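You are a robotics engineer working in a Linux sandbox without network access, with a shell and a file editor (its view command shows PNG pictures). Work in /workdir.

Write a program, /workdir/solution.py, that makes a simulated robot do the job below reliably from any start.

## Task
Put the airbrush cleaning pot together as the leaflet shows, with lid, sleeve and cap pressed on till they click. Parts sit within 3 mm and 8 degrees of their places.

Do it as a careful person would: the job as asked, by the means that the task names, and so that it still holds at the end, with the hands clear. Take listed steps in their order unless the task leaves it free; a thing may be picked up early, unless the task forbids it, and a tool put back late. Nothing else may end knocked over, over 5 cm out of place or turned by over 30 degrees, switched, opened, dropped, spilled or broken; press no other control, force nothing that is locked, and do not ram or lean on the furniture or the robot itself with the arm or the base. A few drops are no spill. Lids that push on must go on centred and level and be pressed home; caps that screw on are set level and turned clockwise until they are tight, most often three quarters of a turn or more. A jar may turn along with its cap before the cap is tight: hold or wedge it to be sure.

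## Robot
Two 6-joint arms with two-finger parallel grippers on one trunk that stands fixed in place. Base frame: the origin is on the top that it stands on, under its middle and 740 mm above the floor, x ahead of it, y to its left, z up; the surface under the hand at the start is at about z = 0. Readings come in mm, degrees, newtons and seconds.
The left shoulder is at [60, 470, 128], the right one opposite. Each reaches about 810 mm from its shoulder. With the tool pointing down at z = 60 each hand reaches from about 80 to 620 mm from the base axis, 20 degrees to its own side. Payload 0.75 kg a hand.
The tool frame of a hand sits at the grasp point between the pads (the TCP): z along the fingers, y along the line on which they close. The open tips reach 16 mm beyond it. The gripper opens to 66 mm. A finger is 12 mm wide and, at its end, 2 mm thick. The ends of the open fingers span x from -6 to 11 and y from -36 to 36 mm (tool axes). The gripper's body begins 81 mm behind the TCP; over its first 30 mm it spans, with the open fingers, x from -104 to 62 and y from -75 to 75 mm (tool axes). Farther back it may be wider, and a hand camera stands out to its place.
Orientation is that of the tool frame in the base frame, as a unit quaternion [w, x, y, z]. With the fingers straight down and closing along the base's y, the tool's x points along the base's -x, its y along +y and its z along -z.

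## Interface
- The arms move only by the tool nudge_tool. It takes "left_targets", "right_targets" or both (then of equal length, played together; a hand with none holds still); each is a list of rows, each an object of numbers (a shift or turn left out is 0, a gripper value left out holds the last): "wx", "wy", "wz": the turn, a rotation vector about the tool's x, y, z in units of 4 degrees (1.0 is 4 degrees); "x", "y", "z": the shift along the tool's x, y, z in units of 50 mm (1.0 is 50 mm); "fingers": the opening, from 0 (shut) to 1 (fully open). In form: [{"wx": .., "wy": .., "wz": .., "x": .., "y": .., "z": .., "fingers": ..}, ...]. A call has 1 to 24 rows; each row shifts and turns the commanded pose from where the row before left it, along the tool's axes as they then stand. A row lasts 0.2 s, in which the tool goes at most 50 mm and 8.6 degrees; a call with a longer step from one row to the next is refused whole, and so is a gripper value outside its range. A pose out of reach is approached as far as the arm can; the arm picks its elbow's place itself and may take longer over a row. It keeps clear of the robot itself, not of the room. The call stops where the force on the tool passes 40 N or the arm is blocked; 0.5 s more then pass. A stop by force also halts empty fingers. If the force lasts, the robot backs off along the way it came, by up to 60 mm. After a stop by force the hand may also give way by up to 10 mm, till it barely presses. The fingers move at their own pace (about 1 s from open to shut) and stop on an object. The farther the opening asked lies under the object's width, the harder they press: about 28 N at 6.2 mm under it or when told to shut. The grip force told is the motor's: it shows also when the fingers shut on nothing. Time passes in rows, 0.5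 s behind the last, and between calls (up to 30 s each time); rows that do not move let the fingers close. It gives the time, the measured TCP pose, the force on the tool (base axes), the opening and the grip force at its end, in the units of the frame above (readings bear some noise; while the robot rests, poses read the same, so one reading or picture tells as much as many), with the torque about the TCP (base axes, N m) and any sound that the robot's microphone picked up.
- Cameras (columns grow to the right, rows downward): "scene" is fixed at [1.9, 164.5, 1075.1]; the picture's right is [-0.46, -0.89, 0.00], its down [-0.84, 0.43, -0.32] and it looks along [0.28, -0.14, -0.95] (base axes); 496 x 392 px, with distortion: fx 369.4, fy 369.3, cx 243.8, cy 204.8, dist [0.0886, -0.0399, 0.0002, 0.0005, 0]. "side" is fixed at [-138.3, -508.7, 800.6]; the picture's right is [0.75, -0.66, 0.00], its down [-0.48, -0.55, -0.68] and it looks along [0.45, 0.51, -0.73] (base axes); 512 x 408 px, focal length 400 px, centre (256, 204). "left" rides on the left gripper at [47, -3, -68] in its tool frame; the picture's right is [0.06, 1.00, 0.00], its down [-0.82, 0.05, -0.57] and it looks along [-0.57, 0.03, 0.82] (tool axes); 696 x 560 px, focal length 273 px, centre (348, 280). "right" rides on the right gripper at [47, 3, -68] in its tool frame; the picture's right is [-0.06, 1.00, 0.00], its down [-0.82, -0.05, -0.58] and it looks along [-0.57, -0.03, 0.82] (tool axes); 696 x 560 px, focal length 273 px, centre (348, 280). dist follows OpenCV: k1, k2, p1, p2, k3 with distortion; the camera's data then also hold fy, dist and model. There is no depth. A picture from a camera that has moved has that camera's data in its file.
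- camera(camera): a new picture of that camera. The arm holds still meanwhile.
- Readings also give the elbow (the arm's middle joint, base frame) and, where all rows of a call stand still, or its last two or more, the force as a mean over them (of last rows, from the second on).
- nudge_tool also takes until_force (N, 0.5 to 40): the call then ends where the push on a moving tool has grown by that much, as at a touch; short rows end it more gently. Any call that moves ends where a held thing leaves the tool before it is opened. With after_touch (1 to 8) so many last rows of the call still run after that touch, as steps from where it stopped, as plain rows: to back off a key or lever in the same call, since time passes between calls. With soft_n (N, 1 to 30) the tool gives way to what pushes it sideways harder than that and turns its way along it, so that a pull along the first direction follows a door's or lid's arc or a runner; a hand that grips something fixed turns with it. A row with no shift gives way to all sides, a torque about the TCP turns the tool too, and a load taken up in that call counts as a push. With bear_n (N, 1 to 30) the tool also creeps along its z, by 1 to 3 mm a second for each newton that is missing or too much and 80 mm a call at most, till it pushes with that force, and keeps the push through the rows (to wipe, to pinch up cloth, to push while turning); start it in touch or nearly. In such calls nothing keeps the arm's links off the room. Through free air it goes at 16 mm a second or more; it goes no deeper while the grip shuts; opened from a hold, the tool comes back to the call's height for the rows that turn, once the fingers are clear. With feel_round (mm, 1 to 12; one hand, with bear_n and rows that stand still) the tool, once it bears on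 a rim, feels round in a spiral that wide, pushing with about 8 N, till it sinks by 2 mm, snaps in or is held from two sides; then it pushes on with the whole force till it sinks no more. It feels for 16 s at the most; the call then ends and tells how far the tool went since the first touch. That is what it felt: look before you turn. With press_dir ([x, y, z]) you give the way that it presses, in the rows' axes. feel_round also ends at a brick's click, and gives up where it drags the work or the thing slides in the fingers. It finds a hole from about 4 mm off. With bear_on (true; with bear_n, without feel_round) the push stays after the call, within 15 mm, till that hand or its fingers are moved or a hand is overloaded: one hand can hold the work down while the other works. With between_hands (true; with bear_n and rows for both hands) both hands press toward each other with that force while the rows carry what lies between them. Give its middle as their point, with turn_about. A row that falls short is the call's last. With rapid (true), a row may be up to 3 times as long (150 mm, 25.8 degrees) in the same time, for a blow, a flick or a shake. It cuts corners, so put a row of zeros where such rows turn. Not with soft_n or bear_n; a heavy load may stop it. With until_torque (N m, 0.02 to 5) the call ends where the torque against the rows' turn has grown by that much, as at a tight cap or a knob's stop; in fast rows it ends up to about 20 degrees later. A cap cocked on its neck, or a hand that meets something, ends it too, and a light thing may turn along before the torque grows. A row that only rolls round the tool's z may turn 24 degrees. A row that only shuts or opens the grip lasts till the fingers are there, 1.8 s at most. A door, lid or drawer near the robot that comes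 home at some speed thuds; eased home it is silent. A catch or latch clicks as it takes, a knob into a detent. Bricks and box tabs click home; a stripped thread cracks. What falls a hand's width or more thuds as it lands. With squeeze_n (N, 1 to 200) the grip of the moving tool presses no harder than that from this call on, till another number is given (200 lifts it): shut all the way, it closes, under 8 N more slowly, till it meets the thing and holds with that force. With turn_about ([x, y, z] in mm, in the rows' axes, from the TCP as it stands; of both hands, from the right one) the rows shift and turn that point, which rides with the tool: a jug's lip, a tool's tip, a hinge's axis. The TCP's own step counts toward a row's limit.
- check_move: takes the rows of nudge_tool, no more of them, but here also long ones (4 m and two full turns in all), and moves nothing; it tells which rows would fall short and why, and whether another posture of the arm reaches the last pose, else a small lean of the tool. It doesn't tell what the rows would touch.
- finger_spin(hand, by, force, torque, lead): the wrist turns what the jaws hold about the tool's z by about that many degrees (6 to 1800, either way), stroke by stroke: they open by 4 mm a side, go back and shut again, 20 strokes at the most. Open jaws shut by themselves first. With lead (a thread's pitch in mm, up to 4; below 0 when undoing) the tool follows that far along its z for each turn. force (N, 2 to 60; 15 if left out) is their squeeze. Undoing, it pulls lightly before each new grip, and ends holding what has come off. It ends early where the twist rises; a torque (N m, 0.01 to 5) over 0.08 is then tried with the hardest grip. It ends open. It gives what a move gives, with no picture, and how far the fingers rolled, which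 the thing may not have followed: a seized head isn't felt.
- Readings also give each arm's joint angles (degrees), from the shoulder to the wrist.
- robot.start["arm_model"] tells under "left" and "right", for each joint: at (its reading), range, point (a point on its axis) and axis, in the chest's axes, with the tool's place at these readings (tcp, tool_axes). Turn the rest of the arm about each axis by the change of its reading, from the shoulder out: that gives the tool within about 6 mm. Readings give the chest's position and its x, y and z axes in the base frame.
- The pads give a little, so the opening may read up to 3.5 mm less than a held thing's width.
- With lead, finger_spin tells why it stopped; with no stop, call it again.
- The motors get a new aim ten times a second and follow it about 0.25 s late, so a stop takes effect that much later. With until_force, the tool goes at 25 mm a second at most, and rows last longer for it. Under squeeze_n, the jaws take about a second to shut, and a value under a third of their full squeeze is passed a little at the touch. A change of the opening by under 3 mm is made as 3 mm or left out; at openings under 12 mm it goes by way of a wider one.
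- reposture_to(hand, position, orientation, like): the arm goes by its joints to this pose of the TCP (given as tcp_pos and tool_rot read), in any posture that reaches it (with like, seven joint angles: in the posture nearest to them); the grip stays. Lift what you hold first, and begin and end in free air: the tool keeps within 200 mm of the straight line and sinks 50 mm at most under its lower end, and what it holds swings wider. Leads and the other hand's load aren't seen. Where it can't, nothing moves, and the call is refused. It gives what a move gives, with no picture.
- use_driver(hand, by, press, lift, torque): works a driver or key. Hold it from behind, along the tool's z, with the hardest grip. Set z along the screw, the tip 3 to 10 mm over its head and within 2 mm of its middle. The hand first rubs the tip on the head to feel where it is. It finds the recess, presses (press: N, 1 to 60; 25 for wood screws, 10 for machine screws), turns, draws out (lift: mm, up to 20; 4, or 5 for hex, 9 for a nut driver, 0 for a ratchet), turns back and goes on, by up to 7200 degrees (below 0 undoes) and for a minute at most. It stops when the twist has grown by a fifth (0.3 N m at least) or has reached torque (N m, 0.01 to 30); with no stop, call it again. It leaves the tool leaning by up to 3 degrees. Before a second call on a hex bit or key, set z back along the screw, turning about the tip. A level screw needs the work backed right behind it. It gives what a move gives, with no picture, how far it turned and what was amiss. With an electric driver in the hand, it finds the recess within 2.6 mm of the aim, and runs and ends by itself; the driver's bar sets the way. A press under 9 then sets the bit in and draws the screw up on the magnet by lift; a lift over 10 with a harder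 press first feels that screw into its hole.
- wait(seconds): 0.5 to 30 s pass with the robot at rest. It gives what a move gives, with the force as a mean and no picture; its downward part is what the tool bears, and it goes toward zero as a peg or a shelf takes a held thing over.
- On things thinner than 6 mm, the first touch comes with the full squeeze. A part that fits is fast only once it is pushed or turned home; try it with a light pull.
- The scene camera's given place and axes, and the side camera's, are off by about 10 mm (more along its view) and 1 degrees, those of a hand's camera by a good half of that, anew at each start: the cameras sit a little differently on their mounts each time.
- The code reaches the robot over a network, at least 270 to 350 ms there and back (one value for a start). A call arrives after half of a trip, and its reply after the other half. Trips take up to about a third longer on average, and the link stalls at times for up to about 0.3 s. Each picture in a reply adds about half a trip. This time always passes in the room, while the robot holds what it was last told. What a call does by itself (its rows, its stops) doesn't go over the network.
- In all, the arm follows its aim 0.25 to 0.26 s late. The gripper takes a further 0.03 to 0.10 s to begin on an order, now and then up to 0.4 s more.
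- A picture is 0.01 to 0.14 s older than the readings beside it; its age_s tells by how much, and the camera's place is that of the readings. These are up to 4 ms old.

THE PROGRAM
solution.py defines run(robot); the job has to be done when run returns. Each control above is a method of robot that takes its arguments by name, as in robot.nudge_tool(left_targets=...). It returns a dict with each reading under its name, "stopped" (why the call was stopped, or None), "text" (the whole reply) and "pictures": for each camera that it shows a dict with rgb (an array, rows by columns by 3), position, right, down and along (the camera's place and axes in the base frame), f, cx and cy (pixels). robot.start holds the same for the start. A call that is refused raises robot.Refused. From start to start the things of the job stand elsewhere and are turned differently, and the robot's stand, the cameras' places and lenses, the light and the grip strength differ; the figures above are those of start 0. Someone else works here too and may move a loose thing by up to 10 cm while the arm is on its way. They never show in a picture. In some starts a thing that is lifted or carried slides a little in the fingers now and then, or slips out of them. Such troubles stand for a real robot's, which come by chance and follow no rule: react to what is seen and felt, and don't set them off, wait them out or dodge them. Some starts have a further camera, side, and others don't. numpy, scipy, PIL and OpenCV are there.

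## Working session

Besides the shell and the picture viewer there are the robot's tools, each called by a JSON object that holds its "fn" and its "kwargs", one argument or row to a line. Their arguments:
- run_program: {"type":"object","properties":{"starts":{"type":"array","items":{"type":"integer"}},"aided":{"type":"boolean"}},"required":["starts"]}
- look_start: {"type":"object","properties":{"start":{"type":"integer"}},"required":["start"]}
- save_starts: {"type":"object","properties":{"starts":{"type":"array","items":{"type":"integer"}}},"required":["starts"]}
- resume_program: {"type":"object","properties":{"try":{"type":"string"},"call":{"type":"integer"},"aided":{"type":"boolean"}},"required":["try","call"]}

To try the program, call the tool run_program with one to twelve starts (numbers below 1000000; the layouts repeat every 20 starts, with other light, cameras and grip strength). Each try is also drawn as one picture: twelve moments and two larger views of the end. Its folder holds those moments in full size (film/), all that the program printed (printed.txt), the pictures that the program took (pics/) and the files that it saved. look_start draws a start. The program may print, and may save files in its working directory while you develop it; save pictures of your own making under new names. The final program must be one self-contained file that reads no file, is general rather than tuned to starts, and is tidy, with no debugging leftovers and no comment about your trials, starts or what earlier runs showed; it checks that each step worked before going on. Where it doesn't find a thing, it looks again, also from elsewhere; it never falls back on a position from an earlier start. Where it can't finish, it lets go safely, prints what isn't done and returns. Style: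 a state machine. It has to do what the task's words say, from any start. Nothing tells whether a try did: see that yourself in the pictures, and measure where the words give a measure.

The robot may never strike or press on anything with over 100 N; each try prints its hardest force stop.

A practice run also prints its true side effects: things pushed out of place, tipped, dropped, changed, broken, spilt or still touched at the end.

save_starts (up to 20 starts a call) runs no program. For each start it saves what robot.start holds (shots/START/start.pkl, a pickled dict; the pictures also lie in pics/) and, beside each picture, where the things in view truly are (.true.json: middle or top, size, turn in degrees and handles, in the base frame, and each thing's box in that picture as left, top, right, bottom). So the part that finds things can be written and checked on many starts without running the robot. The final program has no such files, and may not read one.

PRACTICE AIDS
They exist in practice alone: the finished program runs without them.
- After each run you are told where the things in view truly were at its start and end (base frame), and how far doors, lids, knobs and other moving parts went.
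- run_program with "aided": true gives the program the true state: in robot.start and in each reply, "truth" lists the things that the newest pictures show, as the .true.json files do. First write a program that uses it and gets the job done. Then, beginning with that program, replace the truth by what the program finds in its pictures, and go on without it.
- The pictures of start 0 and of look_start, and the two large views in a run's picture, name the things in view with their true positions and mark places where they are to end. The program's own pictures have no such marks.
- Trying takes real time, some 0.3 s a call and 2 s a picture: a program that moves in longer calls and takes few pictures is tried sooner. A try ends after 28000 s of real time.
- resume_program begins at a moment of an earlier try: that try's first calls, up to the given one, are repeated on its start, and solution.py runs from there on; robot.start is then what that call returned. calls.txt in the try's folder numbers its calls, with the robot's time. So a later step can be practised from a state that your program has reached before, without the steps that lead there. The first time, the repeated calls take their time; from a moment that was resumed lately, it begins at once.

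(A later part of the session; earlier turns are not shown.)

```bash
cd /workdir; cat src/a_geometry.py src/b_chain.py src/c_camera.py
```

```text
"""Puts the airbrush cleaning pot together: lid, inlet sleeve, rest, felt filter, cap.

Lengths are in mm and angles in degrees.  A pose is a 4 x 4 matrix in the base frame.
"""
import itertools
from dataclasses import dataclass
from functools import cached_property

import cv2
import numpy as np
from scipy.spatial.transform import Rotation

SIDES = ("left", "right")
EX, EY, EZ = np.eye(3)


# ---------------------------------------------------------------------------- geometry

def turn(vector):
    """Rotation matrix (or matrices) of a rotation vector."""
    return Rotation.from_rotvec(np.radians(vector)).as_matrix()


def turn_of(matrix):
    """Rotation vector (or vectors) of a rotation matrix."""
    return np.degrees(Rotation.from_matrix(matrix).as_rotvec())


def about(axis, angle):
    """Rotation matrix (or matrices) about axis number 0, 1 or 2."""
    angle = np.radians(angle)
    i, j = (axis + 1) % 3, (axis + 2) % 3
    matrix = np.zeros(np.shape(angle) + (3, 3))
    matrix[..., axis, axis] = 1
    matrix[..., i, i] = matrix[..., j, j] = np.cos(angle)
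    matrix[..., j, i] = np.sin(angle)
    matrix[..., i, j] = -np.sin(angle)
    return matrix


def pose(position=(0, 0, 0), axes=np.eye(3)):
    shape = np.broadcast_shapes(np.shape(position)[:-1], np.shape(axes)[:-2])
    matrix = np.zeros(shape + (4, 4))
    matrix[..., :3, :3], matrix[..., :3, 3], matrix[..., 3, 3] = axes, position, 1
    return matrix


def inverse(frame):
    axes = np.swapaxes(frame[..., :3, :3], -1, -2)
    return pose(-(axes @ frame[..., :3, 3:])[..., 0], axes)


def apply(frame, points):
    """Points (n x 3, or one) given in the frame's axes, in the axes that the frame is given in."""
    if frame.ndim > 2:
        return points @ np.swapaxes(frame[..., :3, :3], -1, -2) + frame[..., None, :3, 3]
    return points @ frame[:3, :3].T + frame[:3, 3]


def shifted(frame, shift):
    return pose(frame[..., :3, 3] + shift, frame[..., :3, :3])


def between(first, second, share):
    """The pose that lies the given share of the way from one pose to another."""
    step = turn_of(first[:3, :3].T @ second[:3, :3])
    share = np.asarray(share, float)[..., None]
    return pose(first[:3, 3] + share * (second[:3, 3] - first[:3, 3]), first[:3, :3] @ turn(share * step))


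def gap(first, second):
    """Distance and angle from one pose to another."""
    return size(second[:3, 3] - first[:3, 3]), size(turn_of(first[:3, :3].T @ second[:3, :3]))


def size(vector):
    return np.linalg.norm(vector, axis=-1)


def unit(vector):
    return vector / (size(vector)[..., None] + 1e-12)


def heading(vector):
    return np.degrees(np.arctan2(vector[..., 1], vector[..., 0]))


def wrapped(angle):
    return (angle + 180) % 360 - 180


def angle_between(first, second):
    return np.degrees(np.arccos(np.clip(np.sum(unit(first) * unit(second), -1), -1, 1)))


def hand_axes(azimuth, lean=0.0):
    """Tool axes with the fingers down and the camera facing the azimuth; leaning lowers the camera."""
    return about(2, azimuth) @ about(1, 180 - np.asarray(lean, float))


# ---------------------------------------------------------------------------- kinematics

class Chain:
    """One arm's kinematics, as its motors read them or, given a fit, as they truly are.

    A fit holds six joint offsets, the foot's shift (3) and tilt (2) and two link length errors.
    """

    JOINTS = [0, 1, 3, 4, 5, 6]
    NO_FIT = np.zeros(13)

    def __init__(self, start, side):
        model = start["arm_model"][side]
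        chest = pose(start["chest position"], np.array(start["chest axes"]).T)
        points = apply(chest, np.array(model["point"]))[self.JOINTS]
        way = np.sign(model["axis"][0][2])
        self.signs = np.array([way, 1, 1, way, 1, way])
        self.low, self.high = np.sort(np.array(model["range"])[self.JOINTS] * self.signs[:, None]).T
        self.shoulder = points[1]
        upper = points[2] - points[1]
        self.upper, self.fore = size(upper), size(points[4] - points[2])
        self.hand = size(apply(chest, np.array(model["tcp"])) - points[4])
        at = np.array(model["at"])[self.JOINTS] * self.signs
        upper = (about(2, at[0]) @ about(1, at[1])).T @ upper
        self.crook = np.degrees(np.arctan2(upper[0], upper[2]))

    def foot(self, fit):
        return pose(self.shoulder + fit[6:9], about(0, fit[9]) @ about(1, fit[10]))

    def links(self, joints, fit=NO_FIT):
        """Elbow, wrist and tool pose at these joint readings."""
        q = np.moveaxis(joints + fit[:6], -1, 0)
        foot = self.foot(fit)
        waist = foot[:3, :3] @ about(2, q[0])
        elbow = foot[:3, 3] + (waist @ about(1, q[1] + self.crook))[..., 2] * (self.upper + fit[11])
        fore = waist @ about(1, q[1] + q[2])
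        wrist = elbow + fore[..., 2] * (self.fore + fit[12])
        axes = fore @ about(2, q[3]) @ about(1, q[4]) @ about(2, q[5])
        return elbow, wrist, pose(wrist + axes[..., 2] * self.hand, axes)

    def corner(self, joints):
        """The bend of the upper arm, which swings out backward when the hand comes near the shoulder."""
        upward = (about(2, joints[..., 0]) @ about(1, joints[..., 1]))[..., 2]
        return self.shoulder + upward * self.upper * np.cos(np.radians(self.crook))

    def tool(self, joints, fit=NO_FIT):
        return self.links(joints, fit)[2]

    def joints(self, tool, fit=NO_FIT):
        """Joint readings at which the tool has this pose; out of reach, the elbow comes out straight."""
        tool = inverse(self.foot(fit)) @ tool
        wrist = tool[..., :3, 3] - tool[..., :3, 2] * self.hand
        upper, fore = self.upper + fit[11], self.fore + fit[12]
        bend = np.arccos(np.clip((size(wrist) ** 2 - upper ** 2 - fore ** 2) / (2 * upper * fore), -1, 1))
        rise = np.arctan2(size(wrist[..., :2]), wrist[..., 2])
        rise -= np.arctan2(fore * np.sin(bend), upper + fore * np.cos(bend))
        q = [heading(wrist), np.degrees(rise) - self.crook, np.degrees(bend) + self.crook]
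        m = np.swapaxes(about(2, q[0]) @ about(1, q[1] + q[2]), -1, -2) @ tool[..., :3, :3]
        q += [heading(m[..., :2, 2]), np.degrees(np.arccos(np.clip(m[..., 2, 2], -1, 1))),
              np.degrees(np.arctan2(m[..., 2, 1], -m[..., 2, 0]))]
        return np.stack(q, -1) - fit[:6]

    def jacobian(self, joints, point=np.zeros(3)):
        """Shift of a point of the tool and turn of the tool for each degree of each joint (6 x 6)."""
        tools = self.tool(joints + np.vstack([np.zeros(6), np.eye(6) * 0.01]))
        places = apply(tools, np.array([point], float))[:, 0]
        return np.hstack([places[1:] - places[0], turn_of(tools[1:, :3, :3] @ tools[0, :3, :3].T)]).T / 0.01


def read_pose(reply, side):
    w, x, y, z = reply[side + "_tool_rot"]
    return pose(reply[side + "_tcp_pos"], Rotation.from_quat([x, y, z, w]).as_matrix())


def camera_pose(picture):
    axes = np.array([picture["right"], picture["down"], picture["along"]]).T
    return pose(picture["position"], Rotation.from_matrix(axes).as_matrix())


def rows_along(poses):
    """Rows for nudge_tool that lead from the first pose through the others."""
    rows = []
    for step in inverse(poses[:-1]) @ poses[1:]:
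        values = np.r_[step[:3, 3] / 50, turn_of(step[:3, :3]) / 4]
        rows.append(dict(zip(("x", "y", "z", "wx", "wy", "wz"), map(float, values))))
    return rows


# ---------------------------------------------------------------------------- hand cameras

BOARD_Z = 12.0
WOOD = np.float32([200, 158, 102])  # the colour that each camera is balanced to show the board in
OPEN = 66.0
FINGERTIPS = np.array([2.5, 0.0, 15.8])
# One finger in tool axes, y counted from its pad: three edges of its outline, and convex pieces that cover it.
FINGER_EDGES = [((13.9, 14.06, -12.57), (7.85, 1.17, 17.29), 14, 0.0, 0.92),
                ((5.14, -0.03, 15.8), (-1.68, -0.08, 15.72), 8, 0.2, 0.8),
                ((-1.68, -0.08, 15.72), (-17.47, 4.36, -27.6), 24, 0.05, 1.0)]
FINGER_CUTS = [(15.9, -1.8, 7.0, -0.1, 1.6), (-12.6, -12.2, 14.2, 2.6, 14.4), (-30.0, -18.8, 19.5, 4.4, 20.0),
               (-48.0, -26.0, 28.0, 5.5, 25.0), (-74.0, -27.0, 22.0, 5.5, 27.0)]


def finger_cuts(opening):
    """Corners of the fingers' cross-sections: finger x section x corner x 3."""
    return np.array([[[(x, way * (opening / 2 + y), z) for x in (x0, x1) for y in (y0, y1)]
                      for z, x0, x1, y0, y1 in FINGER_CUTS] for way in (-1, 1)])


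def finger_distance(points, opening):
    """About how far points, in tool axes, lie outside the fingers."""
    x, y, z = points[..., 0], np.abs(points[..., 1]) - opening / 2, points[..., 2]
    heights, *limits = np.array(FINGER_CUTS[::-1]).T
    x0, x1, y0, y1 = (np.interp(z, heights, limit) for limit in limits)
    return np.max([x0 - x, x - x1, y0 - y, y - y1, z - heights[-1]], 0)


def sample(image, pixels):
    """The image's values at pixel places of any shape."""
    count = pixels.size // 2
    flat = np.zeros((count // 512 + 1, 512, 2), np.float32)
    flat.reshape(-1, 2)[:count] = pixels.reshape(-1, 2)
    values = cv2.remap(image, flat, None, cv2.INTER_LINEAR, borderMode=cv2.BORDER_REPLICATE)
    return values.reshape((-1,) + image.shape[2:])[:count].reshape(pixels.shape[:-1] + image.shape[2:])


def blur(image, width):
    return cv2.GaussianBlur(image, (0, 0), width)


class Lens:
    def __init__(self, picture):
        self.focal = np.array([picture["f"], picture.get("fy", picture["f"])])
        self.centre = np.array([picture["cx"], picture["cy"]]) - 0.5
        self.matrix = np.array([[self.focal[0], 0, self.centre[0]], [0, self.focal[1], self.centre[1]], [0, 0, 1]])
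        self.distortion = np.asarray(picture.get("dist", np.zeros(5)), float)

    def pixels(self, points):
        """Pixels of points given in the camera's axes."""
        flat = points[..., :2] / np.maximum(points[..., 2:], 2.0)
        if self.distortion.any():
            square = np.minimum(np.sum(flat ** 2, -1, keepdims=True), 1.5)
            flat = flat * (1 + self.distortion[0] * square + self.distortion[1] * square ** 2)
        return flat * self.focal + self.centre

    def rays(self, pixels):
        flat = (pixels - self.centre) / self.focal
        if self.distortion.any():
            flat = cv2.undistortPoints(pixels.reshape(-1, 1, 2).astype(float), self.matrix, self.distortion)
        return np.concatenate([flat.reshape(pixels.shape), np.ones(pixels.shape[:-1] + (1,))], -1)


class Rig:
    """What is known of one arm and its camera: the chain's fit (13), the hand's shift (3), the camera's turn (3)."""

    SPREAD = np.array([1.2, 1.0, 1.0, 2.5, 2.0, 2.0, 1.5, 1.5, 1.5, 0.4, 0.4, 0.6, 0.6] + [0.6] * 3 + [0.25] * 3)

    def __init__(self, start, side):
        self.side = side
        self.chain = Chain(start, side)
        self.told_mount = inverse(read_pose(start, side)) @ camera_pose(start["pictures"][side])
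        self.finger_mount = self.told_mount
        self.values = np.zeros(len(self.SPREAD))
        self.gains, self.wood = np.ones(3, np.float32), np.log(WOOD + 8)

    def tool(self, joints, values=None):
        """The tool's true pose at these joint readings."""
        values = self.values if values is None else values
        return self.chain.tool(joints, values[:13]) @ pose(values[13:16])

    def joints(self, tool):
        """The joint readings at which the tool truly has this pose."""
        return self.chain.joints(tool @ pose(-self.values[13:16]), self.values[:13])

    def mount(self, values=None):
        """The camera's pose in the tool's axes."""
        values = self.values if values is None else values
        return pose(FINGERTIPS, turn(values[16:])) @ pose(-FINGERTIPS) @ self.finger_mount

    def camera(self, joints, values=None):
        return self.tool(joints, values) @ self.mount(values)

    def fit_readings(self, readings, pictures):
        """Finds where the pictures' data put the camera on the hand; a single reading is too noisy for that."""
        mounts = inverse(np.array(readings)) @ np.array([camera_pose(picture) for picture in pictures])
        self.told_mount = pose(mounts[:, :3, 3].mean(0), Rotation.from_matrix(mounts[:, :3, :3]).mean().as_matrix())

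    def fit_fingers(self, views):
        """Finds the camera's true place on the hand from the outline of the open fingers."""
        lens = views[0].lens
        grey = blur(np.mean([view.rgb.mean(2) for view in views], 0), 0.8)
        points, tangents = [], []
        for way, (first, last, count, low, high) in itertools.product((-1, 1), FINGER_EDGES):
            first, last = ((np.array(end) + EY * OPEN / 2) * (1, way, 1) for end in (first, last))
            points += list(first + np.linspace(low, high, count)[:, None] * (last - first))
            tangents += [way * (last - first)] * count
        points, tangents = np.array(points), unit(np.array(tangents))

        def mount_at(change):
            return pose(self.told_mount[:3, 3] + change[:3], turn(change[3:]) @ self.told_mount[:3, :3])

        def outline(change):
            return outline_pixels(lens, inverse(mount_at(change)), points, tangents)

        normals = outline(np.zeros(6))[1]
        shifts = np.array(list(itertools.product(np.arange(-21, 22, 1.5), repeat=3)))
        pixels = lens.pixels(apply(inverse(self.told_mount), points - shifts[:, None]))
        shade = np.log(grey + 15)
        contrast = np.clip(sample(shade, pixels + 3 * normals) - sample(shade, pixels - 3 * normals), -0.5, 0.7)
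        change = np.r_[shifts[contrast.mean(1).argmax()], 0, 0, 0]
        hold = 0.3 / np.array([8, 8, 8, 0.5, 0.5, 0.5])
        for reach in (8, 5, 3, 2, 2):
            pixels, normals = outline(change)
            steps = np.arange(-reach - 0.75, reach + 0.8, 0.25)
            profile = sample(grey, pixels[:, None] + steps[:, None] * normals[:, None])
            offsets, strength = peak(profile[:, 6:] - profile[:, :-6], steps[3:-3])
            slopes = np.array([np.sum((outline(change + step)[0] - pixels) * normals, 1) / 0.01
                               for step in np.eye(6) * 0.01]).T
            change = change + robust_step(slopes, offsets, strength > 8, reach / 5, hold, -change)
        self.finger_mount = mount_at(change)
        return np.median(np.abs(offsets)) < 0.5


def outline_pixels(lens, frame, points, tangents):
    """Pixels of an outline's points, and its normals there; frame leads into the camera's axes."""
    pixels = lens.pixels(apply(frame, points))
    along = unit(lens.pixels(apply(frame, points + 0.01 * tangents)) - pixels)
    return pixels, along[:, ::-1] * (-1, 1)


def peak(scores, steps):
    """Place and height of each row's highest peak."""
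    best = scores.max(1)
    near = np.abs(steps - steps[scores.argmax(1), None]) < 1.8
    weights = np.clip(scores - 0.6 * best[:, None], 0, None) * near + 1e-9
    return (weights * steps).sum(1) / weights.sum(1), best


def robust_step(slopes, misses, weights, scale, hold, pull):
    """The least-squares step that discounts outliers; hold ties each unknown to its entry of pull."""
    step = np.zeros(slopes.shape[1])
    for softness in (4, 2, 1, 1):
        trust = weights / (1 + ((misses - slopes @ step) / (scale * softness)) ** 2)
        normal = slopes.T @ (slopes * trust[:, None]) + np.diag(hold ** 2)
        step = np.linalg.solve(normal, slopes.T @ (misses * trust) + hold ** 2 * pull)
    return step


class View:
    """A picture, and where the camera truly was when it took it."""

    def __init__(self, picture, rig=None, opening=OPEN):
        self.rig, self.opening = rig, opening
        self.rgb = np.float32(picture["rgb"]) * (rig.gains if rig else 1)
        self.burnt = picture["rgb"].max(2) > 250
        self.lens = Lens(picture)
        self.told = camera_pose(picture)
        self.joints = rig.chain.joints(self.told @ inverse(rig.told_mount)) if rig else None
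        self.jitter, self.screens = np.zeros(6), []

    @property
    def camera(self):
        if not self.rig:
            return self.told
        camera = self.rig.camera(self.joints)
        return pose(camera[:3, 3] + self.jitter[:3], turn(self.jitter[3:]) @ camera[:3, :3])

    @property
    def tool(self):
        return self.camera @ inverse(self.rig.mount())

    def correct(self, change):
        """Moves the camera, and with it all that the picture shows."""
        camera, unjittered = change @ self.camera, self.rig.camera(self.joints)
        self.jitter = np.r_[camera[:3, 3] - unjittered[:3, 3], turn_of(camera[:3, :3] @ unjittered[:3, :3].T)]

    def pixels(self, points):
        return self.lens.pixels(apply(inverse(self.camera), points))

    def on_level(self, pixels, height=BOARD_Z):
        """Where the pixels' rays meet a level plane."""
        camera = self.camera
        rays = self.lens.rays(pixels) @ camera[:3, :3].T
        return camera[:3, 3] + rays * (height - camera[2, 3]) / np.minimum(rays[..., 2:], -0.05)

    def clear(self, margin=3):
        """Mask of the pixels that the hand's own fingers leave free."""
        mask = np.ones(self.rgb.shape[:2], np.uint8)
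        if self.rig:
            for cuts in self.lens.pixels(apply(inverse(self.rig.mount()), finger_cuts(self.opening))):
                for piece in zip(cuts[:-1], cuts[1:]):
                    cv2.fillConvexPoly(mask, cv2.convexHull(np.round(np.vstack(piece)).astype(np.int32)), 0)
        return cv2.erode(mask, np.ones((2 * margin + 1,) * 2, np.uint8), borderValue=0)

    def shows(self, points, others=()):
        """Which points lie in the picture, hidden neither by the fingers nor by a (shape, pose) of others or screens."""
        camera = self.camera
        local = apply(inverse(camera), points)
        pixels = self.lens.pixels(local)
        shown = (local[:, 2] > 15) & (pixels > 5).all(1) & (pixels < np.array(self.rgb.shape[1::-1]) - 6).all(1)
        steps = np.minimum(np.arange(10, 112, 2.5), size(local)[:, None] - 2)
        rays = apply(self.rig.mount(), (unit(local)[:, None] * steps[..., None]).reshape(-1, 3))
        shown &= finger_distance(rays, self.opening).reshape(steps.shape).min(1) > 1.0
        rays = points[:, None] + np.arange(1.5, 110, 2.5)[:, None] * unit(camera[:3, 3] - points)[:, None]
        for part, place in [*others, *self.screens]:
            shown &= part.distance(apply(inverse(place), rays)).min(1) > 0.4
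        return shown

    @cached_property
    def tones(self):
        """Each pixel's redness, blueness and lightness, compared with the board's."""
        shades = np.log(blur(self.rgb, 0.7) + 8)
        wood = (self.wood() > 0) & ~self.burnt
        if wood.sum() > 4000:
            self.rig.wood = np.median(shades[wood][::7], 0)
        return (shades - self.rig.wood) @ np.array([[1, 0, 0], [-1, -1, 1], [0, 1, 0]], np.float32)

    def wood(self):
        """Mask of the pixels that show the board, with its paint specks."""
        red, green, blue = np.moveaxis(blur(self.rgb, 1.5) + 4, -1, 0)
        other = (blue > 0.7 * red) | (red < 90) | (green < 0.55 * red)
        _, labels, stats, _ = cv2.connectedComponentsWithStats(other.astype(np.uint8))
        speck = (stats[:, cv2.CC_STAT_AREA] < 500)[labels] & (green > 75)
        return cv2.erode((~other | speck).astype(np.uint8) & self.clear(), np.ones((7, 7), np.uint8))
```

```bash
cd /workdir; cat src/d_calibration.py src/g_finding.py
```

```text
# ---------------------------------------------------------------------------- calibration on the board's grain

class Grain:
    """The board's fine texture in one view, as it would look from straight above."""

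    def __init__(self, view, middle, scale, half):
        self.view, self.scale, self.half = view, scale, half
        self.corner = middle[:2] - (190, 380)
        shape = (int(380 / scale), int(760 / scale))
        camera = view.camera
        plane = np.c_[EX * scale, EY * scale, np.r_[self.corner, BOARD_Z] - camera[:3, 3]]
        self.warp = view.lens.matrix @ camera[:3, :3].T @ plane
        shade = np.log(blur(view.rgb, 0.6 * scale) + 10)
        shade = cv2.warpPerspective(shade, self.warp, shape, flags=cv2.INTER_LINEAR | cv2.WARP_INVERSE_MAP)
        mask = cv2.warpPerspective(view.wood(), self.warp, shape, flags=cv2.INTER_NEAREST | cv2.WARP_INVERSE_MAP)
        depth = self.warp[2, 0] * np.arange(shape[0]) + self.warp[2, 1] * np.arange(shape[1])[:, None] + self.warp[2, 2]
        mask = (mask * (depth > 20) * (depth < 380)).astype(np.float32)
        fine, broad = (blur(shade * mask[..., None], width) / (blur(mask, width)[..., None] + 1e-3) for width in (1, 5))
        self.image = (fine - broad) * mask[..., None]
        self.inner = cv2.erode(mask, np.ones((2 * half + 1,) * 2, np.uint8), borderValue=0) > 0
        detail = sum(cv2.cornerMinEigenVal(channel, half) for channel in cv2.split(self.image)) * self.inner
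        tops = (detail == cv2.dilate(detail, np.ones((half + 1,) * 2, np.uint8))) & (detail > 1e-5)
        self.spots = np.argwhere(tops)[np.argsort(-detail[tops])]

    def pixels(self, places):
        return cv2.perspectiveTransform(places[None].astype(float), self.warp)[0]

    def match(self, other, reach, count):
        """Pixels of the same spots of the board in this view and the other one, or None."""
        half, span = self.half, self.half + reach
        padded = cv2.copyMakeBorder(other.image, span, span, span, span, cv2.BORDER_CONSTANT)
        here, there = [], []
        for row, column in self.spots[other.inner[tuple(self.spots.T)]][:count]:
            patch = self.image[row - half:row + half + 1, column - half:column + half + 1]
            scores = cv2.matchTemplate(padded[row:row + 2 * span + 1, column:column + 2 * span + 1], patch,
                                       cv2.TM_CCOEFF_NORMED)
            _, best, _, (u, v) = cv2.minMaxLoc(scores)
            if best < 0.5 or min(u, v) == 0 or max(u, v) == 2 * reach:
                continue
            s = scores[v - 1:v + 2, u - 1:u + 2]
            mixed = (s[2, 2] + s[0, 0] - s[0, 2] - s[2, 0]) / 4
            curve = np.array([[s[1, 2] + s[1, 0] - 2 * best, mixed], [mixed, s[2, 1] + s[0, 1] - 2 * best]])
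            if np.linalg.det(curve) > 1e-6:
                fraction = -np.linalg.solve(curve, [s[1, 2] - s[1, 0], s[2, 1] - s[0, 1]]) / 2
                here.append((column, row))
                there.append(np.array([column + u, row + v]) - reach + np.clip(fraction, -1, 1))
        if len(here) < 10:
            return None
        here, there = np.array(here, float), np.array(there)
        agree = cv2.findHomography(here, there, cv2.RANSAC, 1.5)[1]
        if agree is None or agree.sum() < max(9, 0.3 * len(here)):
            return None
        agree = agree.ravel() > 0
        return self.view, other.view, self.pixels(here[agree]), other.pixels(there[agree])


class Calibration:
    """Fits both arms' joint offsets and camera mounts so that all pictures of the board agree."""

    JITTER = np.array([0.15] * 3 + [0.03] * 3)

    def __init__(self, rigs, middle):
        self.rigs, self.middle = rigs, middle
        self.grains, self.ties = [], []

    def fit(self, views):
        """Calibrates, coarse and then fine.  True if both arms are well tied in."""
        for scale, half, reach, count in ((1.6, 11, 34, 40), (1.2, 11, 8, 50), (0.7, 13, 5, 90)):
            self.grains = [Grain(view, self.middle, scale, half) for view in views]
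            pairs = {tuple(sorted(pair)) for first, grain in enumerate(self.grains)
                     for pair in itertools.product([first], self.partners(grain))}
            ties = [self.grains[first].match(self.grains[second], reach, count) for first, second in sorted(pairs)]
            self.ties = [tie for tie in ties if tie]
            if not self.ties:
                return False
            miss = self.solve(6, scale)
        tied = [view.rig for view in self.views()]
        across = sum(first.rig is not second.rig for first, second, _, _ in self.ties)
        return miss < 0.6 and across >= 2 and all(tied.count(rig) >= 5 for rig in self.rigs)

    def partners(self, grain):
        """Indices of the views that share most of the board with this one, for each arm."""
        chosen = []
        for rig in self.rigs:
            shared = [(other.inner[tuple(grain.spots.T)].sum(), index) for index, other in enumerate(self.grains)
                      if other.view.rig is rig and other is not grain]
            best = sorted(shared, reverse=True)[:3 if rig is grain.view.rig else 1]
            chosen += [index for count, index in best if count >= 12]
        return chosen

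    def views(self):
        return list(dict.fromkeys(view for tie in self.ties for view in tie[:2]))

    def solve(self, rounds, scale):
        views = self.views()
        count, width = len(views), len(Rig.SPREAD)
        spread = np.r_[np.tile(Rig.SPREAD, 2), np.tile(self.JITTER, count)]
        for left in range(rounds, 0, -1):
            normal, pull, miss = self.normal_equations(views, 0.7 * scale * left)
            chain = np.hstack([np.zeros((6 * count, 2 * width)), np.eye(6 * count)])
            for index, rig in enumerate(self.rigs):
                own = [i for i, view in enumerate(views) if view.rig is rig]
                if own:
                    rows = (6 * np.array(own)[:, None] + np.arange(6)).ravel()
                    chain[rows, index * width:(index + 1) * width] = self.slopes(rig, [views[i] for i in own])
            values = np.concatenate([rig.values for rig in self.rigs] + [view.jitter for view in views])
            values += np.linalg.solve(chain.T @ normal @ chain + np.diag(spread ** -2.0),
                                      chain.T @ pull - values / spread ** 2)
            for rig, own in zip(self.rigs, values[:2 * width].reshape(2, -1)):
                rig.values = own
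            for view, own in zip(views, values[2 * width:].reshape(-1, 6)):
                view.jitter = own
        return miss

    @staticmethod
    def slopes(rig, views):
        """How each view's camera shifts and turns with each of the rig's values."""
        joints = np.array([view.joints for view in views])
        now = rig.camera(joints)
        columns = []
        for step in np.eye(len(rig.values)) * 0.01:
            moved = rig.camera(joints, rig.values + step)
            twist = turn_of(moved[:, :3, :3] @ np.swapaxes(now[:, :3, :3], 1, 2))
            columns.append(np.hstack([moved[:, :3, 3] - now[:, :3, 3], twist]).ravel() / 0.01)
        return np.array(columns).T

    def normal_equations(self, views, softness):
        """For the camera poses: a spot seen in one view, carried over the board into another, must meet itself."""
        cameras = {view: view.camera for view in views}
        normal, pull, misses = np.zeros((6 * len(views),) * 2), np.zeros(6 * len(views)), []
        for first, second, here, there in self.ties:
            rays = first.lens.rays(here) @ cameras[first][:3, :3].T
            out = rays * (BOARD_Z - cameras[first][2, 3]) / rays[:, 2:]
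            back = cameras[first][:3, 3] + out - cameras[second][:3, 3]
            local = back @ cameras[second][:3, :3]
            miss = there - second.lens.pixels(local)
            by_local = np.concatenate([np.tile(np.eye(2), (len(here), 1, 1)), -local[:, :2, None] / local[:, 2:, None]], 2)
            by_spot = by_local * (second.lens.focal / local[:, 2:])[..., None] @ cameras[second][:3, :3].T
            by_first = by_spot @ (np.eye(3) - out[:, :, None] * EZ / out[:, 2:, None])
            slopes = np.concatenate([by_first, np.radians(np.cross(out[:, None], by_first)),
                                     -by_spot, np.radians(np.cross(by_spot, back[:, None]))], 2).reshape(-1, 12)
            trust = np.repeat(1 / (softness ** 2 + np.sum(miss ** 2, 1)), 2)
            index = np.r_[np.arange(6) + 6 * views.index(first), np.arange(6) + 6 * views.index(second)]
            normal[np.ix_(index, index)] += slopes.T @ (slopes * trust[:, None])
            pull[index] += slopes.T @ (miss.ravel() * trust)
            misses.append(size(miss))
        return normal, pull, np.median(np.concatenate(misses))


# ---------------------------------------------------------------------------- finding the parts

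STANDING = (6, 6, 0.6, 0.4, 0.4, 10)
ANY_WAY = (4, 4, 4, 8, 8, 8)


def overhead(views, images, places):
    """Mean of the views' images at places in the room, and the weight of the views that show each place."""
    total, weights = 0, 1e-6
    for view, image in zip(views, images):
        local = apply(inverse(view.camera), places)
        weight = sample(view.clear(), view.lens.pixels(local)) * (local[..., 2] > 30) / (1 + (size(local) / 300) ** 4)
        total, weights = total + weight * sample(image, view.lens.pixels(local)), weights + weight
    return (total / weights).astype(np.float32), weights


def level_grid(middle, reach, step, height):
    xs, ys = (np.arange(-half, half + 0.01, step) + at for at, half in zip(middle, np.broadcast_to(reach, 2)))
    return np.stack(np.broadcast_arrays(xs[:, None], ys, height), -1)


BENCH = level_grid((340, 0), (300, 480), 3, BOARD_Z)


def balance(views):
    """Scales one camera's colours so that the board, the warmest large thing on the bench, comes out as WOOD."""
    images = [np.dstack([view.rgb, view.burnt]) for view in views]
    channels = [overhead(views, [image[..., index] for image in images], BENCH) for index in range(4)]
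    colours = np.dstack([channel for channel, _ in channels])[channels[0][1] > 1e-4]
    if len(colours) < 7000:
        raise Trouble("the bench is not in view")
    warmth = (colours[:, 0] + colours[:, 1] + 40) / (colours[:, 2] + 20)
    warm = colours[warmth > np.quantile(warmth, 0.75)]
    gains = WOOD / np.median(warm[warm[:, 3] <= np.quantile(warm[:, 3], 0.05), :3], 0)
    for view in views:
        view.rgb *= gains
    return gains


class Board:
    """The work board, found as the largest patch of wood in front of the robot."""

    HALF = np.array([145, 340])

    def __init__(self, views):
        wood = overhead(views, [view.wood() for view in views], BENCH)[0] > 0.25
        wood = cv2.morphologyEx(wood.astype(np.uint8), cv2.MORPH_OPEN, np.ones((5, 5), np.uint8))
        count, labels, stats, _ = cv2.connectedComponentsWithStats(wood)
        if count < 2 or stats[1:, cv2.CC_STAT_AREA].max() < 7000:
            raise Trouble("the work board was not found")
        patch = BENCH[labels == 1 + stats[1:, cv2.CC_STAT_AREA].argmax()]
        middle, _, angle = cv2.minAreaRect(patch[:, :2].astype(np.float32))
        self.middle = np.r_[middle, BOARD_Z]
        self.frame = pose(self.middle, about(2, (angle + 45) % 90 - 45))

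    def beyond(self, points):
        """How far points lie beyond the board's edge, seen from above."""
        return (np.abs(apply(inverse(self.frame), points)[..., :2]) - self.HALF).max(-1)

    def before_leaflet(self, points):
        """About how far points lie in front of the leaflet, which leans back behind the board."""
        return 166 + 0.2 * points[..., 2] - (points - self.middle) @ self.frame[:3, 0]

    def under(self, point):
        """The point of the board or the table that lies under this one."""
        return np.r_[point[:2], BOARD_Z * (self.beyond(point) < 0)]


def edge_image(part, view):
    """The channels in which the part's edges show: glass only takes the warmth out of what lies behind it."""
    image = blur(view.rgb, 0.6)
    return np.dstack([2.5 * (image[..., 0] - image[..., 2]), image[..., 0]]) if part is JAR else image


def seen_outline(part, place, view, others):
    points, tangents = part.outline(apply(inverse(place), view.camera[:3, 3]))
    shown = view.shows(apply(place, points), others)
    return points[shown], tangents[shown]


def nudged(place, change, pivot):
    """The pose shifted, and turned about a point that is given in its own axes."""
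    centre = apply(place, pivot)
    return pose(centre + change[..., :3], turn(change[..., 3:])) @ pose(-centre) @ place


def fit(part, place, views, spread, others=(), base=np.eye(4), reach=8):
    """Lays the part's outline on the edges in the views.  Returns its pose and the share of the outline found.

    The pose, and the spread that it may be off by, are given in the axes of base.
    """
    images = [edge_image(part, view) for view in views]
    change, found = np.zeros(6), np.zeros(0)
    for span in (reach, reach, reach * 0.6, 3, 2, 2):
        tries = nudged(place, change + np.vstack([np.zeros(6), np.eye(6) * 0.01]), part.middle)
        slopes, misses, weights = [], [], []
        for view, image in zip(views, images):
            points, tangents = seen_outline(part, base @ tries[0], view, others)
            frames = inverse(view.camera) @ base @ tries
            pixels, normals = outline_pixels(view.lens, frames[0], points, tangents)
            steps = np.arange(-span - 0.75, span + 0.8, 0.25)
            profile = sample(image, pixels[:, None] + steps[:, None] * normals[:, None])
            contrast = size(profile[:, 6:] - profile[:, :-6]) / (size(profile.mean(1, keepdims=True)) + 30)
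            offsets, strength = peak(np.minimum(contrast, 0.1 + contrast / 2) / (1 + (steps[3:-3] / span) ** 2 / 2), steps[3:-3])
            slopes.append(np.sum((view.lens.pixels(apply(frames[1:], points)) - pixels) * normals, 2).T / 0.01)
            misses.append(offsets)
            weights.append(np.clip(strength / 0.06 - 0.35, 0, 1))
        misses, weights = np.concatenate(misses), np.concatenate(weights)
        change += robust_step(np.vstack(slopes), misses, weights, span / 5, 1.5 / np.array(spread), -change)
        found = (np.abs(misses) < 1.0) * weights
    return nudged(place, change, part.middle), found.sum() / max(len(found), 24)


class Matcher:
    """Scores many poses of a part at once, by the edges of its colour that its outline would lie on."""

    def __init__(self, part, views, others=()):
        self.part, self.views, self.others, self.tensors = part, views, others, []
        for view in views:
            image = blur(np.dstack([view.tones * np.float32((2, 2, 0.6)), part.likeness(view)]), 1.0)
            dx, dy = (cv2.Sobel(image, -1, *order) / 8 for order in ((1, 0), (0, 1)))
            self.tensors.append(blur(np.dstack([(dx * dx).sum(2), 2 * (dx * dy).sum(2), (dy * dy).sum(2)]), 1.0))

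    def scores(self, place, shifts):
        total, count = np.zeros(len(shifts)), 0
        for view, tensor in zip(self.views, self.tensors):
            points, tangents = seen_outline(self.part, place, view, self.others)
            points, tangents = (values[::1 + len(points) // 110] for values in (points, tangents))
            x, y = outline_pixels(view.lens, inverse(view.camera) @ place, points, tangents)[1].T
            entries = sample(tensor, view.pixels(apply(place, points) + shifts[:, None]))
            across = np.sum(entries * np.c_[x * x, x * y, y * y], 2)
            strength = np.sqrt(np.maximum(1.5 * across - 0.5 * (entries[..., 0] + entries[..., 2]), 0))
            total, count = total + (strength / (strength + 0.05)).sum(1), count + len(points)
        return total / max(count, 30)

    def best(self, places, shifts, count, apart=5.0):
        """The best few of the poses that are turned well apart, each with its best shift."""
        scores, chosen = np.array([self.scores(place, shifts) for place in places]), []
        for index in np.argsort(-scores.max(1)):
            if len(chosen) < count and all(gap(places[index], other)[1] > apart for other in chosen):
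                chosen.append(shifted(places[index], shifts[scores[index].argmax()]))
        return chosen


def colour_match(part, place, views, others=()):
    """How well the colour suits the part where it would be seen."""
    inner = apply(place, part.skin + (part.middle - part.skin) * 0.25)
    inner = inner[part.distance(apply(inverse(place), inner)) < 0]
    values = np.concatenate([sample(part.likeness(view), view.pixels(inner[view.shows(inner, others)])) for view in views])
    return values.sum() / max(len(values), 10)


@dataclass
class Sighting:
    """A pose of a part, and how well the pictures bear it out: about 1 at best, 0 if they do not show the part."""

    place: np.ndarray = None
    worth: float = 0.0
    askew: bool = False

    def __lt__(self, other):
        return self.worth < other.worth


def sighting(part, place, views, spread, others=(), reach=5):
    """Fits a pose and judges it.  Glass takes its colour from what lies behind it, so its outline may do."""
    place, share = fit(part, place, views, spread, others, reach=reach)
    colour = colour_match(part, place, views, others)
    if share > 0.5: log("     sight",part.name,place[:3,3],round(heading(place[:3,2] if abs(place[2,2])<.5 else place[:3,0])),round(angle_between(place[:3,2],EZ)),round(share,2),round(colour,2))  # DEV
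    if spread is ANY_WAY:
        return Sighting(place, (0.75 * share + 0.18 * colour) * (share > 0.7 and colour > 0.3), True)
    return Sighting(place, (0.8 * share + 0.2 * colour) * (share > 0.55 and colour > 0.3 or part is JAR and share > 0.7))


def sighting_askew(matcher, place):
    """The best sighting of a part that lies on something else, near a level pose."""
    part, shifts = matcher.part, np.array(list(itertools.product(np.arange(-6, 7, 2), repeat=3)))
    place = matcher.best([place], shifts * (1.5, 1.5, 2) + EZ * 8, 1)[0]
    for _ in range(2):
        place = fit(part, place, matcher.views, ANY_WAY, matcher.others, reach=12)[0]
        place = matcher.best(place @ pose(axes=about(2, np.arange(0, part.symmetry + 1, 8))), shifts / 3, 1)[0]
    return sighting(part, place, matcher.views, ANY_WAY, matcher.others)


def suspects(part, views, board, near, reach, rise):
    """The places within reach of a point where the views show most of the part's colour."""
    width = min(part.radius, part.height / 2 + 20) if part is not REST else 14
    places = level_grid(near, reach, 2.5, 0.0)
    places[..., 2] = BOARD_Z + rise + min(width, part.height) * 0.6
    likeness, weights = overhead(views, [part.likeness(view) for view in views], places)
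    likeness *= np.minimum(weights / 0.2, 1)
    score = (blur(likeness, width / 4.5) - blur(likeness, width / 1.5)) * np.where(board.beyond(places) < -8, 1, 0.4)
    score *= board.before_leaflet(places) > 0
    tops = (score == cv2.dilate(score, np.ones((11, 11), np.uint8))) & (score > 0.04)
    return [board.under(place) + EZ * rise for place in places[tops][np.argsort(-score[tops])[:3]]]


def best_views(views, point, count):
    """The views that show a point from nearest by."""
    around = point + np.vstack([np.eye(3), -np.eye(3)]) * 14
    worth = [view.shows(around).mean() ** 2 / size(view.camera[:3, 3] - point) for view in views]
    return [views[index] for index in np.argsort(worth)[::-1][:count] if worth[index] > 0]


def search(part, views, board, near, reach, others=(), rise=0.0, askew=False):
    """The best sighting of a part within reach of a point, so high over the board: level, or perhaps askew."""
    best = Sighting()
    for spot in suspects(part, views, board, near, reach, rise):
        close = best_views(views, spot + EZ * part.height / 3, 3)
        if not close:
            continue
        matcher = Matcher(part, close, others)
        places = [part.lying(spot, yaw, tilt) for tilt in ({0, *part.tilts} if rise else part.tilts)
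                  for yaw in (range(0, 360, 10) if tilt == 90 or part.symmetry else [0])]
        shifts = level_grid((0, 0), 8 + part.radius / 3, 1.5 + part.radius / 60, 0.0).reshape(-1, 3)
        places = matcher.best(places, shifts, 4, 15)
        best = max(best, *(sighting(part, place, close, STANDING, others) for place in places))
        if askew and best.worth < 0.85:
            best = max(best, *(sighting_askew(matcher, place) for place in places[:2]))
        if best.worth > 0.7:
            break
    return best
```

```bash
cd /workdir; grep -v "settle" runs/040_start54/log.txt | sed -n '/== approach felt/,/== approach cap/p' | cut -c1-260; echo; for s in runs/040_start*; do echo $s $(grep -E "^plan felt" $s/log.txt | cut -c1-110); grep -E "held felt" $s/log.txt | tail -1 | cut -c1-150;  sed -n '/== insert felt/,/== release felt/p' $s/log.txt | grep -E "peck|pushed|lowered" | cut -c1-250; done
```

```text
== approach felt call 296 t 474.7
plan felt right 2.02 False lean 10 bend 57 q4   -1 q5  63 q6    1 | lean 10 bend 94 q4    4 q5  64 q6  -32 |
     sight felt [329.2   15.73  11.89] 60 0 0.91 0.76
   39 spot felt 0.88 0.51 0.04
== pick felt call 301 t 487.5
grip [ 0.34 -0.37  1.  ] 20.0 5.8 [5.3 8.4 9.2]
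   40 held felt [np.float64(0.84)] [ 0.2  -0.11 -0.04 -0.2  -0.09  0.19] 16.4 7.9
== carry felt call 307 t 496.7
   41 held felt [np.float64(0.93)] [-0.26 -0.02  0.19 -0.4   1.1   0.57] 16.4 8.0
   42 lid lid [np.float64(0.96)] [-0.39 -0.42  0.53 -0.15  0.02 -0.06]
== aim felt call 310 t 504.6
watch lean 50 bend 80 q4   22 q5  34 q6  -31 | 237.62
== insert felt call 314 t 516.9
   43 lid lid [np.float64(0.93)] [ 0.11  0.11  0.    0.11  0.32 -0.02]
   44 side lid 0.91 [ 0.41  0.03 -0.07  0.11 -0.12  0.  ]
   45 held felt [np.float64(0.98)] [-0.32 -0.03  0.31 -0.6   0.99  1.11] 16.4 8.1
   46 held felt [np.float64(0.98)] [-0.32 -0.03  0.31 -0.6   0.99  1.11] 16.4 8.1
peck (0, 0) 29 [ 0.27  0.38 11.57] [ 0.75  0.82 11.28] [ 1.15  0.87 10.38] end [-0.4   0.47  2.19 -0.07  0.07 -0.03] [0.7 0.  5.3]
== release felt call 346 t 551.0
      call 348 {'squeeze_n': 200} stopped in row 1 (right hand): the force on the tool passed its limit at 40 N (the readings are from after the stop); the commanded pose is now the measured one []
== check felt call 352 t 564.6
watch lean 20 bend 96 q4    9 q5  64 q6  -33 | 161.33
   47 lid lid [np.float64(0.97)] [ 3.37 -0.37 -0.07  0.02 -0.38  5.75]
   48 sits felt [np.float64(1.0), np.float64(1.0), np.float64(0.43)] [-0.    0.25 -0.07 -0.5   0.04 -0.  ]
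   TRUTH lid [0.0, 0.0, 49.0] y-84.0 t0; sleeve [3.0, -32.0, 54.0] y-154.0 t0; rest [-3.0, 32.0, 85.0] y-84.0 t0; filter [-1.0, 0.0, 59.0] y57.0 t0; jar [ 297. -164.   57.]
== tick_off felt call 355 t 568.4
== find felt call 355 t 568.4
== approach cap call 355 t 568.4

runs/040_start44 plan felt right 1.43 False lean 0 bend 95 q4 -2 q5 60 q6 2 | lean 0 bend 52 q4 -2 q5 87 q6 -24 |
   49 held felt [np.float64(0.89)] [ 2.13 -0.2   1.   -0.5  -4.16  0.63] 15.6 8.2
peck (0, 0) 8 [-2.04  1.52 19.76] [-2.49  1.02 11.27] [-2.48  1.11 11.18] end [ 1.32  1.87 10.85  0.24  0.35  0.12] [ 4.2 17.2  9.4]
pushed [ 0.03  2.39  9.65  0.5   0.58 -0.04] [-2.6 -7.5 -3.5]
peck (-0.5, 0) 31 [ 1.    0.14 13.03] [ 0.08 -0.46 10.63] [-0.33 -0.16 10.63] end [ 1.12  0.57  0.18  0.14 -0.18 -0.05] [ 4.7 13.3 10.1]
runs/040_start47 plan felt right 1.24 False lean 0 bend 68 q4 -2 q5 70 q6 -33 | lean 0 bend 71 q4 -1 q5 80 q6 -18 |
   54 held felt [np.float64(0.97)] [-0.42 -0.    0.14 -0.26  3.78 -0.37] 16.5 8.4
peck (0, 0) 21 [-0.04  0.11 12.14] [ 0.07 -0.28 10.54] [0.84 0.31 9.84] end [-0.42 -0.38  1.28 -0.1  -0.32 -0.21] [3.5 8.4 7.6]
runs/040_start52 plan felt right 1.24 False lean 0 bend109 q4 -1 q5 54 q6 -0 | lean 0 bend 58 q4 -0 q5 84 q6 -26 |
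   42 held felt [np.float64(0.95)] [ 0.09 -0.05 -4.35  0.24  6.24 -0.5 ] 16.7 8.8
peck (0, 0) 26 [ 0.11  0.39 12.75] [ 0.97 -0.6  11.25] [ 0.98 -0.89  9.55] end [-0.14  0.18  9.55 -0.31 -0.06  0.03] [-2.7 -6.8 -0.1]
pushed [-2.23 -1.06  7.55 -0.45  0.43  0.02] [-0.7  0.3 -2.1]
lowered [-2.86 -0.23  3.05 -0.45  0.43  0.02] [-1.9 -2.8 -0.4]
pushed [-2.91 -0.27  1.95 -0.68  0.53  0.  ] [ 2.3  7.1 -0.2]
runs/040_start53 plan felt right 1.24 False lean 0 bend 97 q4 -2 q5 57 q6 25 | lean 0 bend 81 q4 -1 q5 76 q6 -26 |
   56 held felt [np.float64(0.93)] [-0.44 -0.03  0.2  -0.05  1.8   0.58] 17.2 7.8
peck (0, 0) 20 [ 0.6   0.34 15.03] [ 0.53 -0.08 11.33] [ 0.12 -0.57 10.83] end [ 0.71 -0.5   0.4  -0.32 -0.44  0.06] [3.8 8.7 6.9]
runs/040_start54 plan felt right 2.02 False lean 10 bend 57 q4 -1 q5 63 q6 1 | lean 10 bend 94 q4 4 q5 64 q6 -32 |
   46 held felt [np.float64(0.98)] [-0.32 -0.03  0.31 -0.6   0.99  1.11] 16.4 8.1
peck (0, 0) 29 [ 0.27  0.38 11.57] [ 0.75  0.82 11.28] [ 1.15  0.87 10.38] end [-0.4   0.47  2.19 -0.07  0.07 -0.03] [0.7 0.  5.3]
runs/040_start55 plan felt right 1.47 False lean 0 bend 72 q4 -1 q5 66 q6 -2 | lean 0 bend 52 q4 -1 q5 85 q6 -40 |
   42 held felt [np.float64(0.95)] [ 2.77  0.01  0.48  0.39  1.15 -1.9 ] 15.5 8.3
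peck (0, 0) 17 [ 0.63  0.57 18.11] [ 0.18  0.8  11.43] [-0.42  0.06 10.25] end [-0.45  0.53  1.83 -0.11 -0.01  0.17] [-2.1 -1.6 -4.9]
runs/040_start56 plan felt right 2.29 False lean 10 bend100 q4 -4 q5 43 q6 1 | lean 10 bend 50 q4 -0 q5 75 q6 -22 |
   54 held felt [np.float64(0.97)] [ 0.95  0.02  0.35 -0.17  0.59  0.54] 16.3 8.6
peck (0, 0) 13 [ 0.07 -0.46 12.64] [-0.    0.47 10.65] [-0.05  0.4  10.52] end [ 0.13  0.34  9.91  0.07 -0.17 -0.04] [ 9.3 16.1  4.7]
pushed [-0.86  0.67  8.52  0.38  0.    0.08] [-4.  -7.5 -5.4]
peck (-0.5, 0) 17 [-0.36 -0.17 12.17] [-0.46 -0.46 10.28] [-2.13  0.55 10.49] end [ 0.98  1.17 10.53  0.06 -0.42 -0.16] [ 6.6 12.5  9.7]
pushed [-0.71  1.31  5.5   0.2   0.09 -0.27] [-0.8  0.  -0.8]
lowered [ 0.38  0.95  0.73  0.06 -0.41 -0.3 ] [2.2 4.  3.4]
runs/040_start57 plan felt right 2.31 False lean 20 bend 92 q4 -2 q5 38 q6 -2 | lean 20 bend 54 q4 1 q5 65 q6 -11 | plan felt right 2.31 False lean 20 bend 98 q4 -4 q5 36 q6 4 | lean 20 bend 54 q4 1 q5 65 q6 -11 |
   43 held felt [np.float64(0.99)] [ 0.22  0.03  0.82  0.37  3.13 -1.01] 16.8 7.7
peck (0, 0) 33 [-0.23  0.51 12.42] [-0.34  0.31 10.9 ] [-0.33  0.3   9.9 ] end [ 0.64 -0.28  0.86 -0.03 -0.43 -0.11] [2.7 3.9 8.7]
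runs/040_start58 plan felt right 2.2 False lean 20 bend 98 q4 -0 q5 37 q6 -4 | lean 20 bend 63 q4 0 q5 62 q6 -4 |
   45 held felt [np.float64(0.98)] [ 1.67 -0.1  -0.26 -0.42  1.11  1.17] 16.3 7.7
peck (0, 0) 36 [ 0.35 -0.36 11.61] [ 0.04 -0.26 11.31] [-0.71 -0.81 10.95] end [ 0.77  0.34  0.54  0.07 -0.34 -0.13] [2.7 4.6 7.6]
runs/040_start59 plan felt right 1.75 False lean 10 bend 60 q4 1 q5 59 q6 -5 | lean 10 bend 94 q4 5 q5 62 q6 -34 |
   44 held felt [np.float64(0.97)] [-2.96  0.16 -2.87  0.62 15.71 -0.36] 16.7 8.0
peck (0, 0) 27 [ 0.07  0.45 11.95] [ 0.21  0.02 11.16] [ 0.11 -0.08 10.97] end [ 0.54 -0.31  9.51 -0.26 -0.08  0.06] [ 1.4 -0.4  8.8]
pushed [-2.65  0.3   5.16 -0.02  0.56  0.36] [ 1.5 -0.4  1.7]
lowered [-2.6  -1.07  2.49 -0.19  0.14  0.15] [ 3.5  0.1 11.3]
runs/040_start60 plan felt right 1.99 False lean 10 bend 89 q4 4 q5 50 q6 -34 | lean 10 bend 65 q4 1 q5 70 q6 -16 |
   42 held felt [np.float64(0.97)] [-0.2   0.02  0.55 -0.17  0.97  0.2 ] 16.8 8.7
peck (0, 0) 37 [ 0.06  0.82 12.09] [-0.4  -0.09 10.51] [-0.55 -0.32 10.12] end [ 0.9  -1.12  0.49 -0.13 -0.37 -0.22] [ 4.8  7.3 12.9]
runs/040_start61 plan felt right 2.21 False lean 20 bend 95 q4 -1 q5 35 q6 -0 | lean 20 bend 60 q4 1 q5 60 q6 -5 |
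   54 held felt [np.float64(0.9)] [ 0.   -0.15  0.74 -1.04  1.2   2.15] 15.9 8.4
peck (0, 0) 30 [-0.07  0.01 11.6 ] [-0.05  0.22 11.1 ] [-0.27 -0.56  8.7 ] end [ 0.57  0.28  7.1   0.05 -0.33  0.  ] [2.3 4.7 4.3]
pushed [-1.34  0.01  4.34  0.49  0.07  0.03] [-0.7 -0.7 -2.2]
lowered [-0.67  0.02  0.72  0.52 -0.51 -0.07] [ 6.9 13.3  8.7]
```

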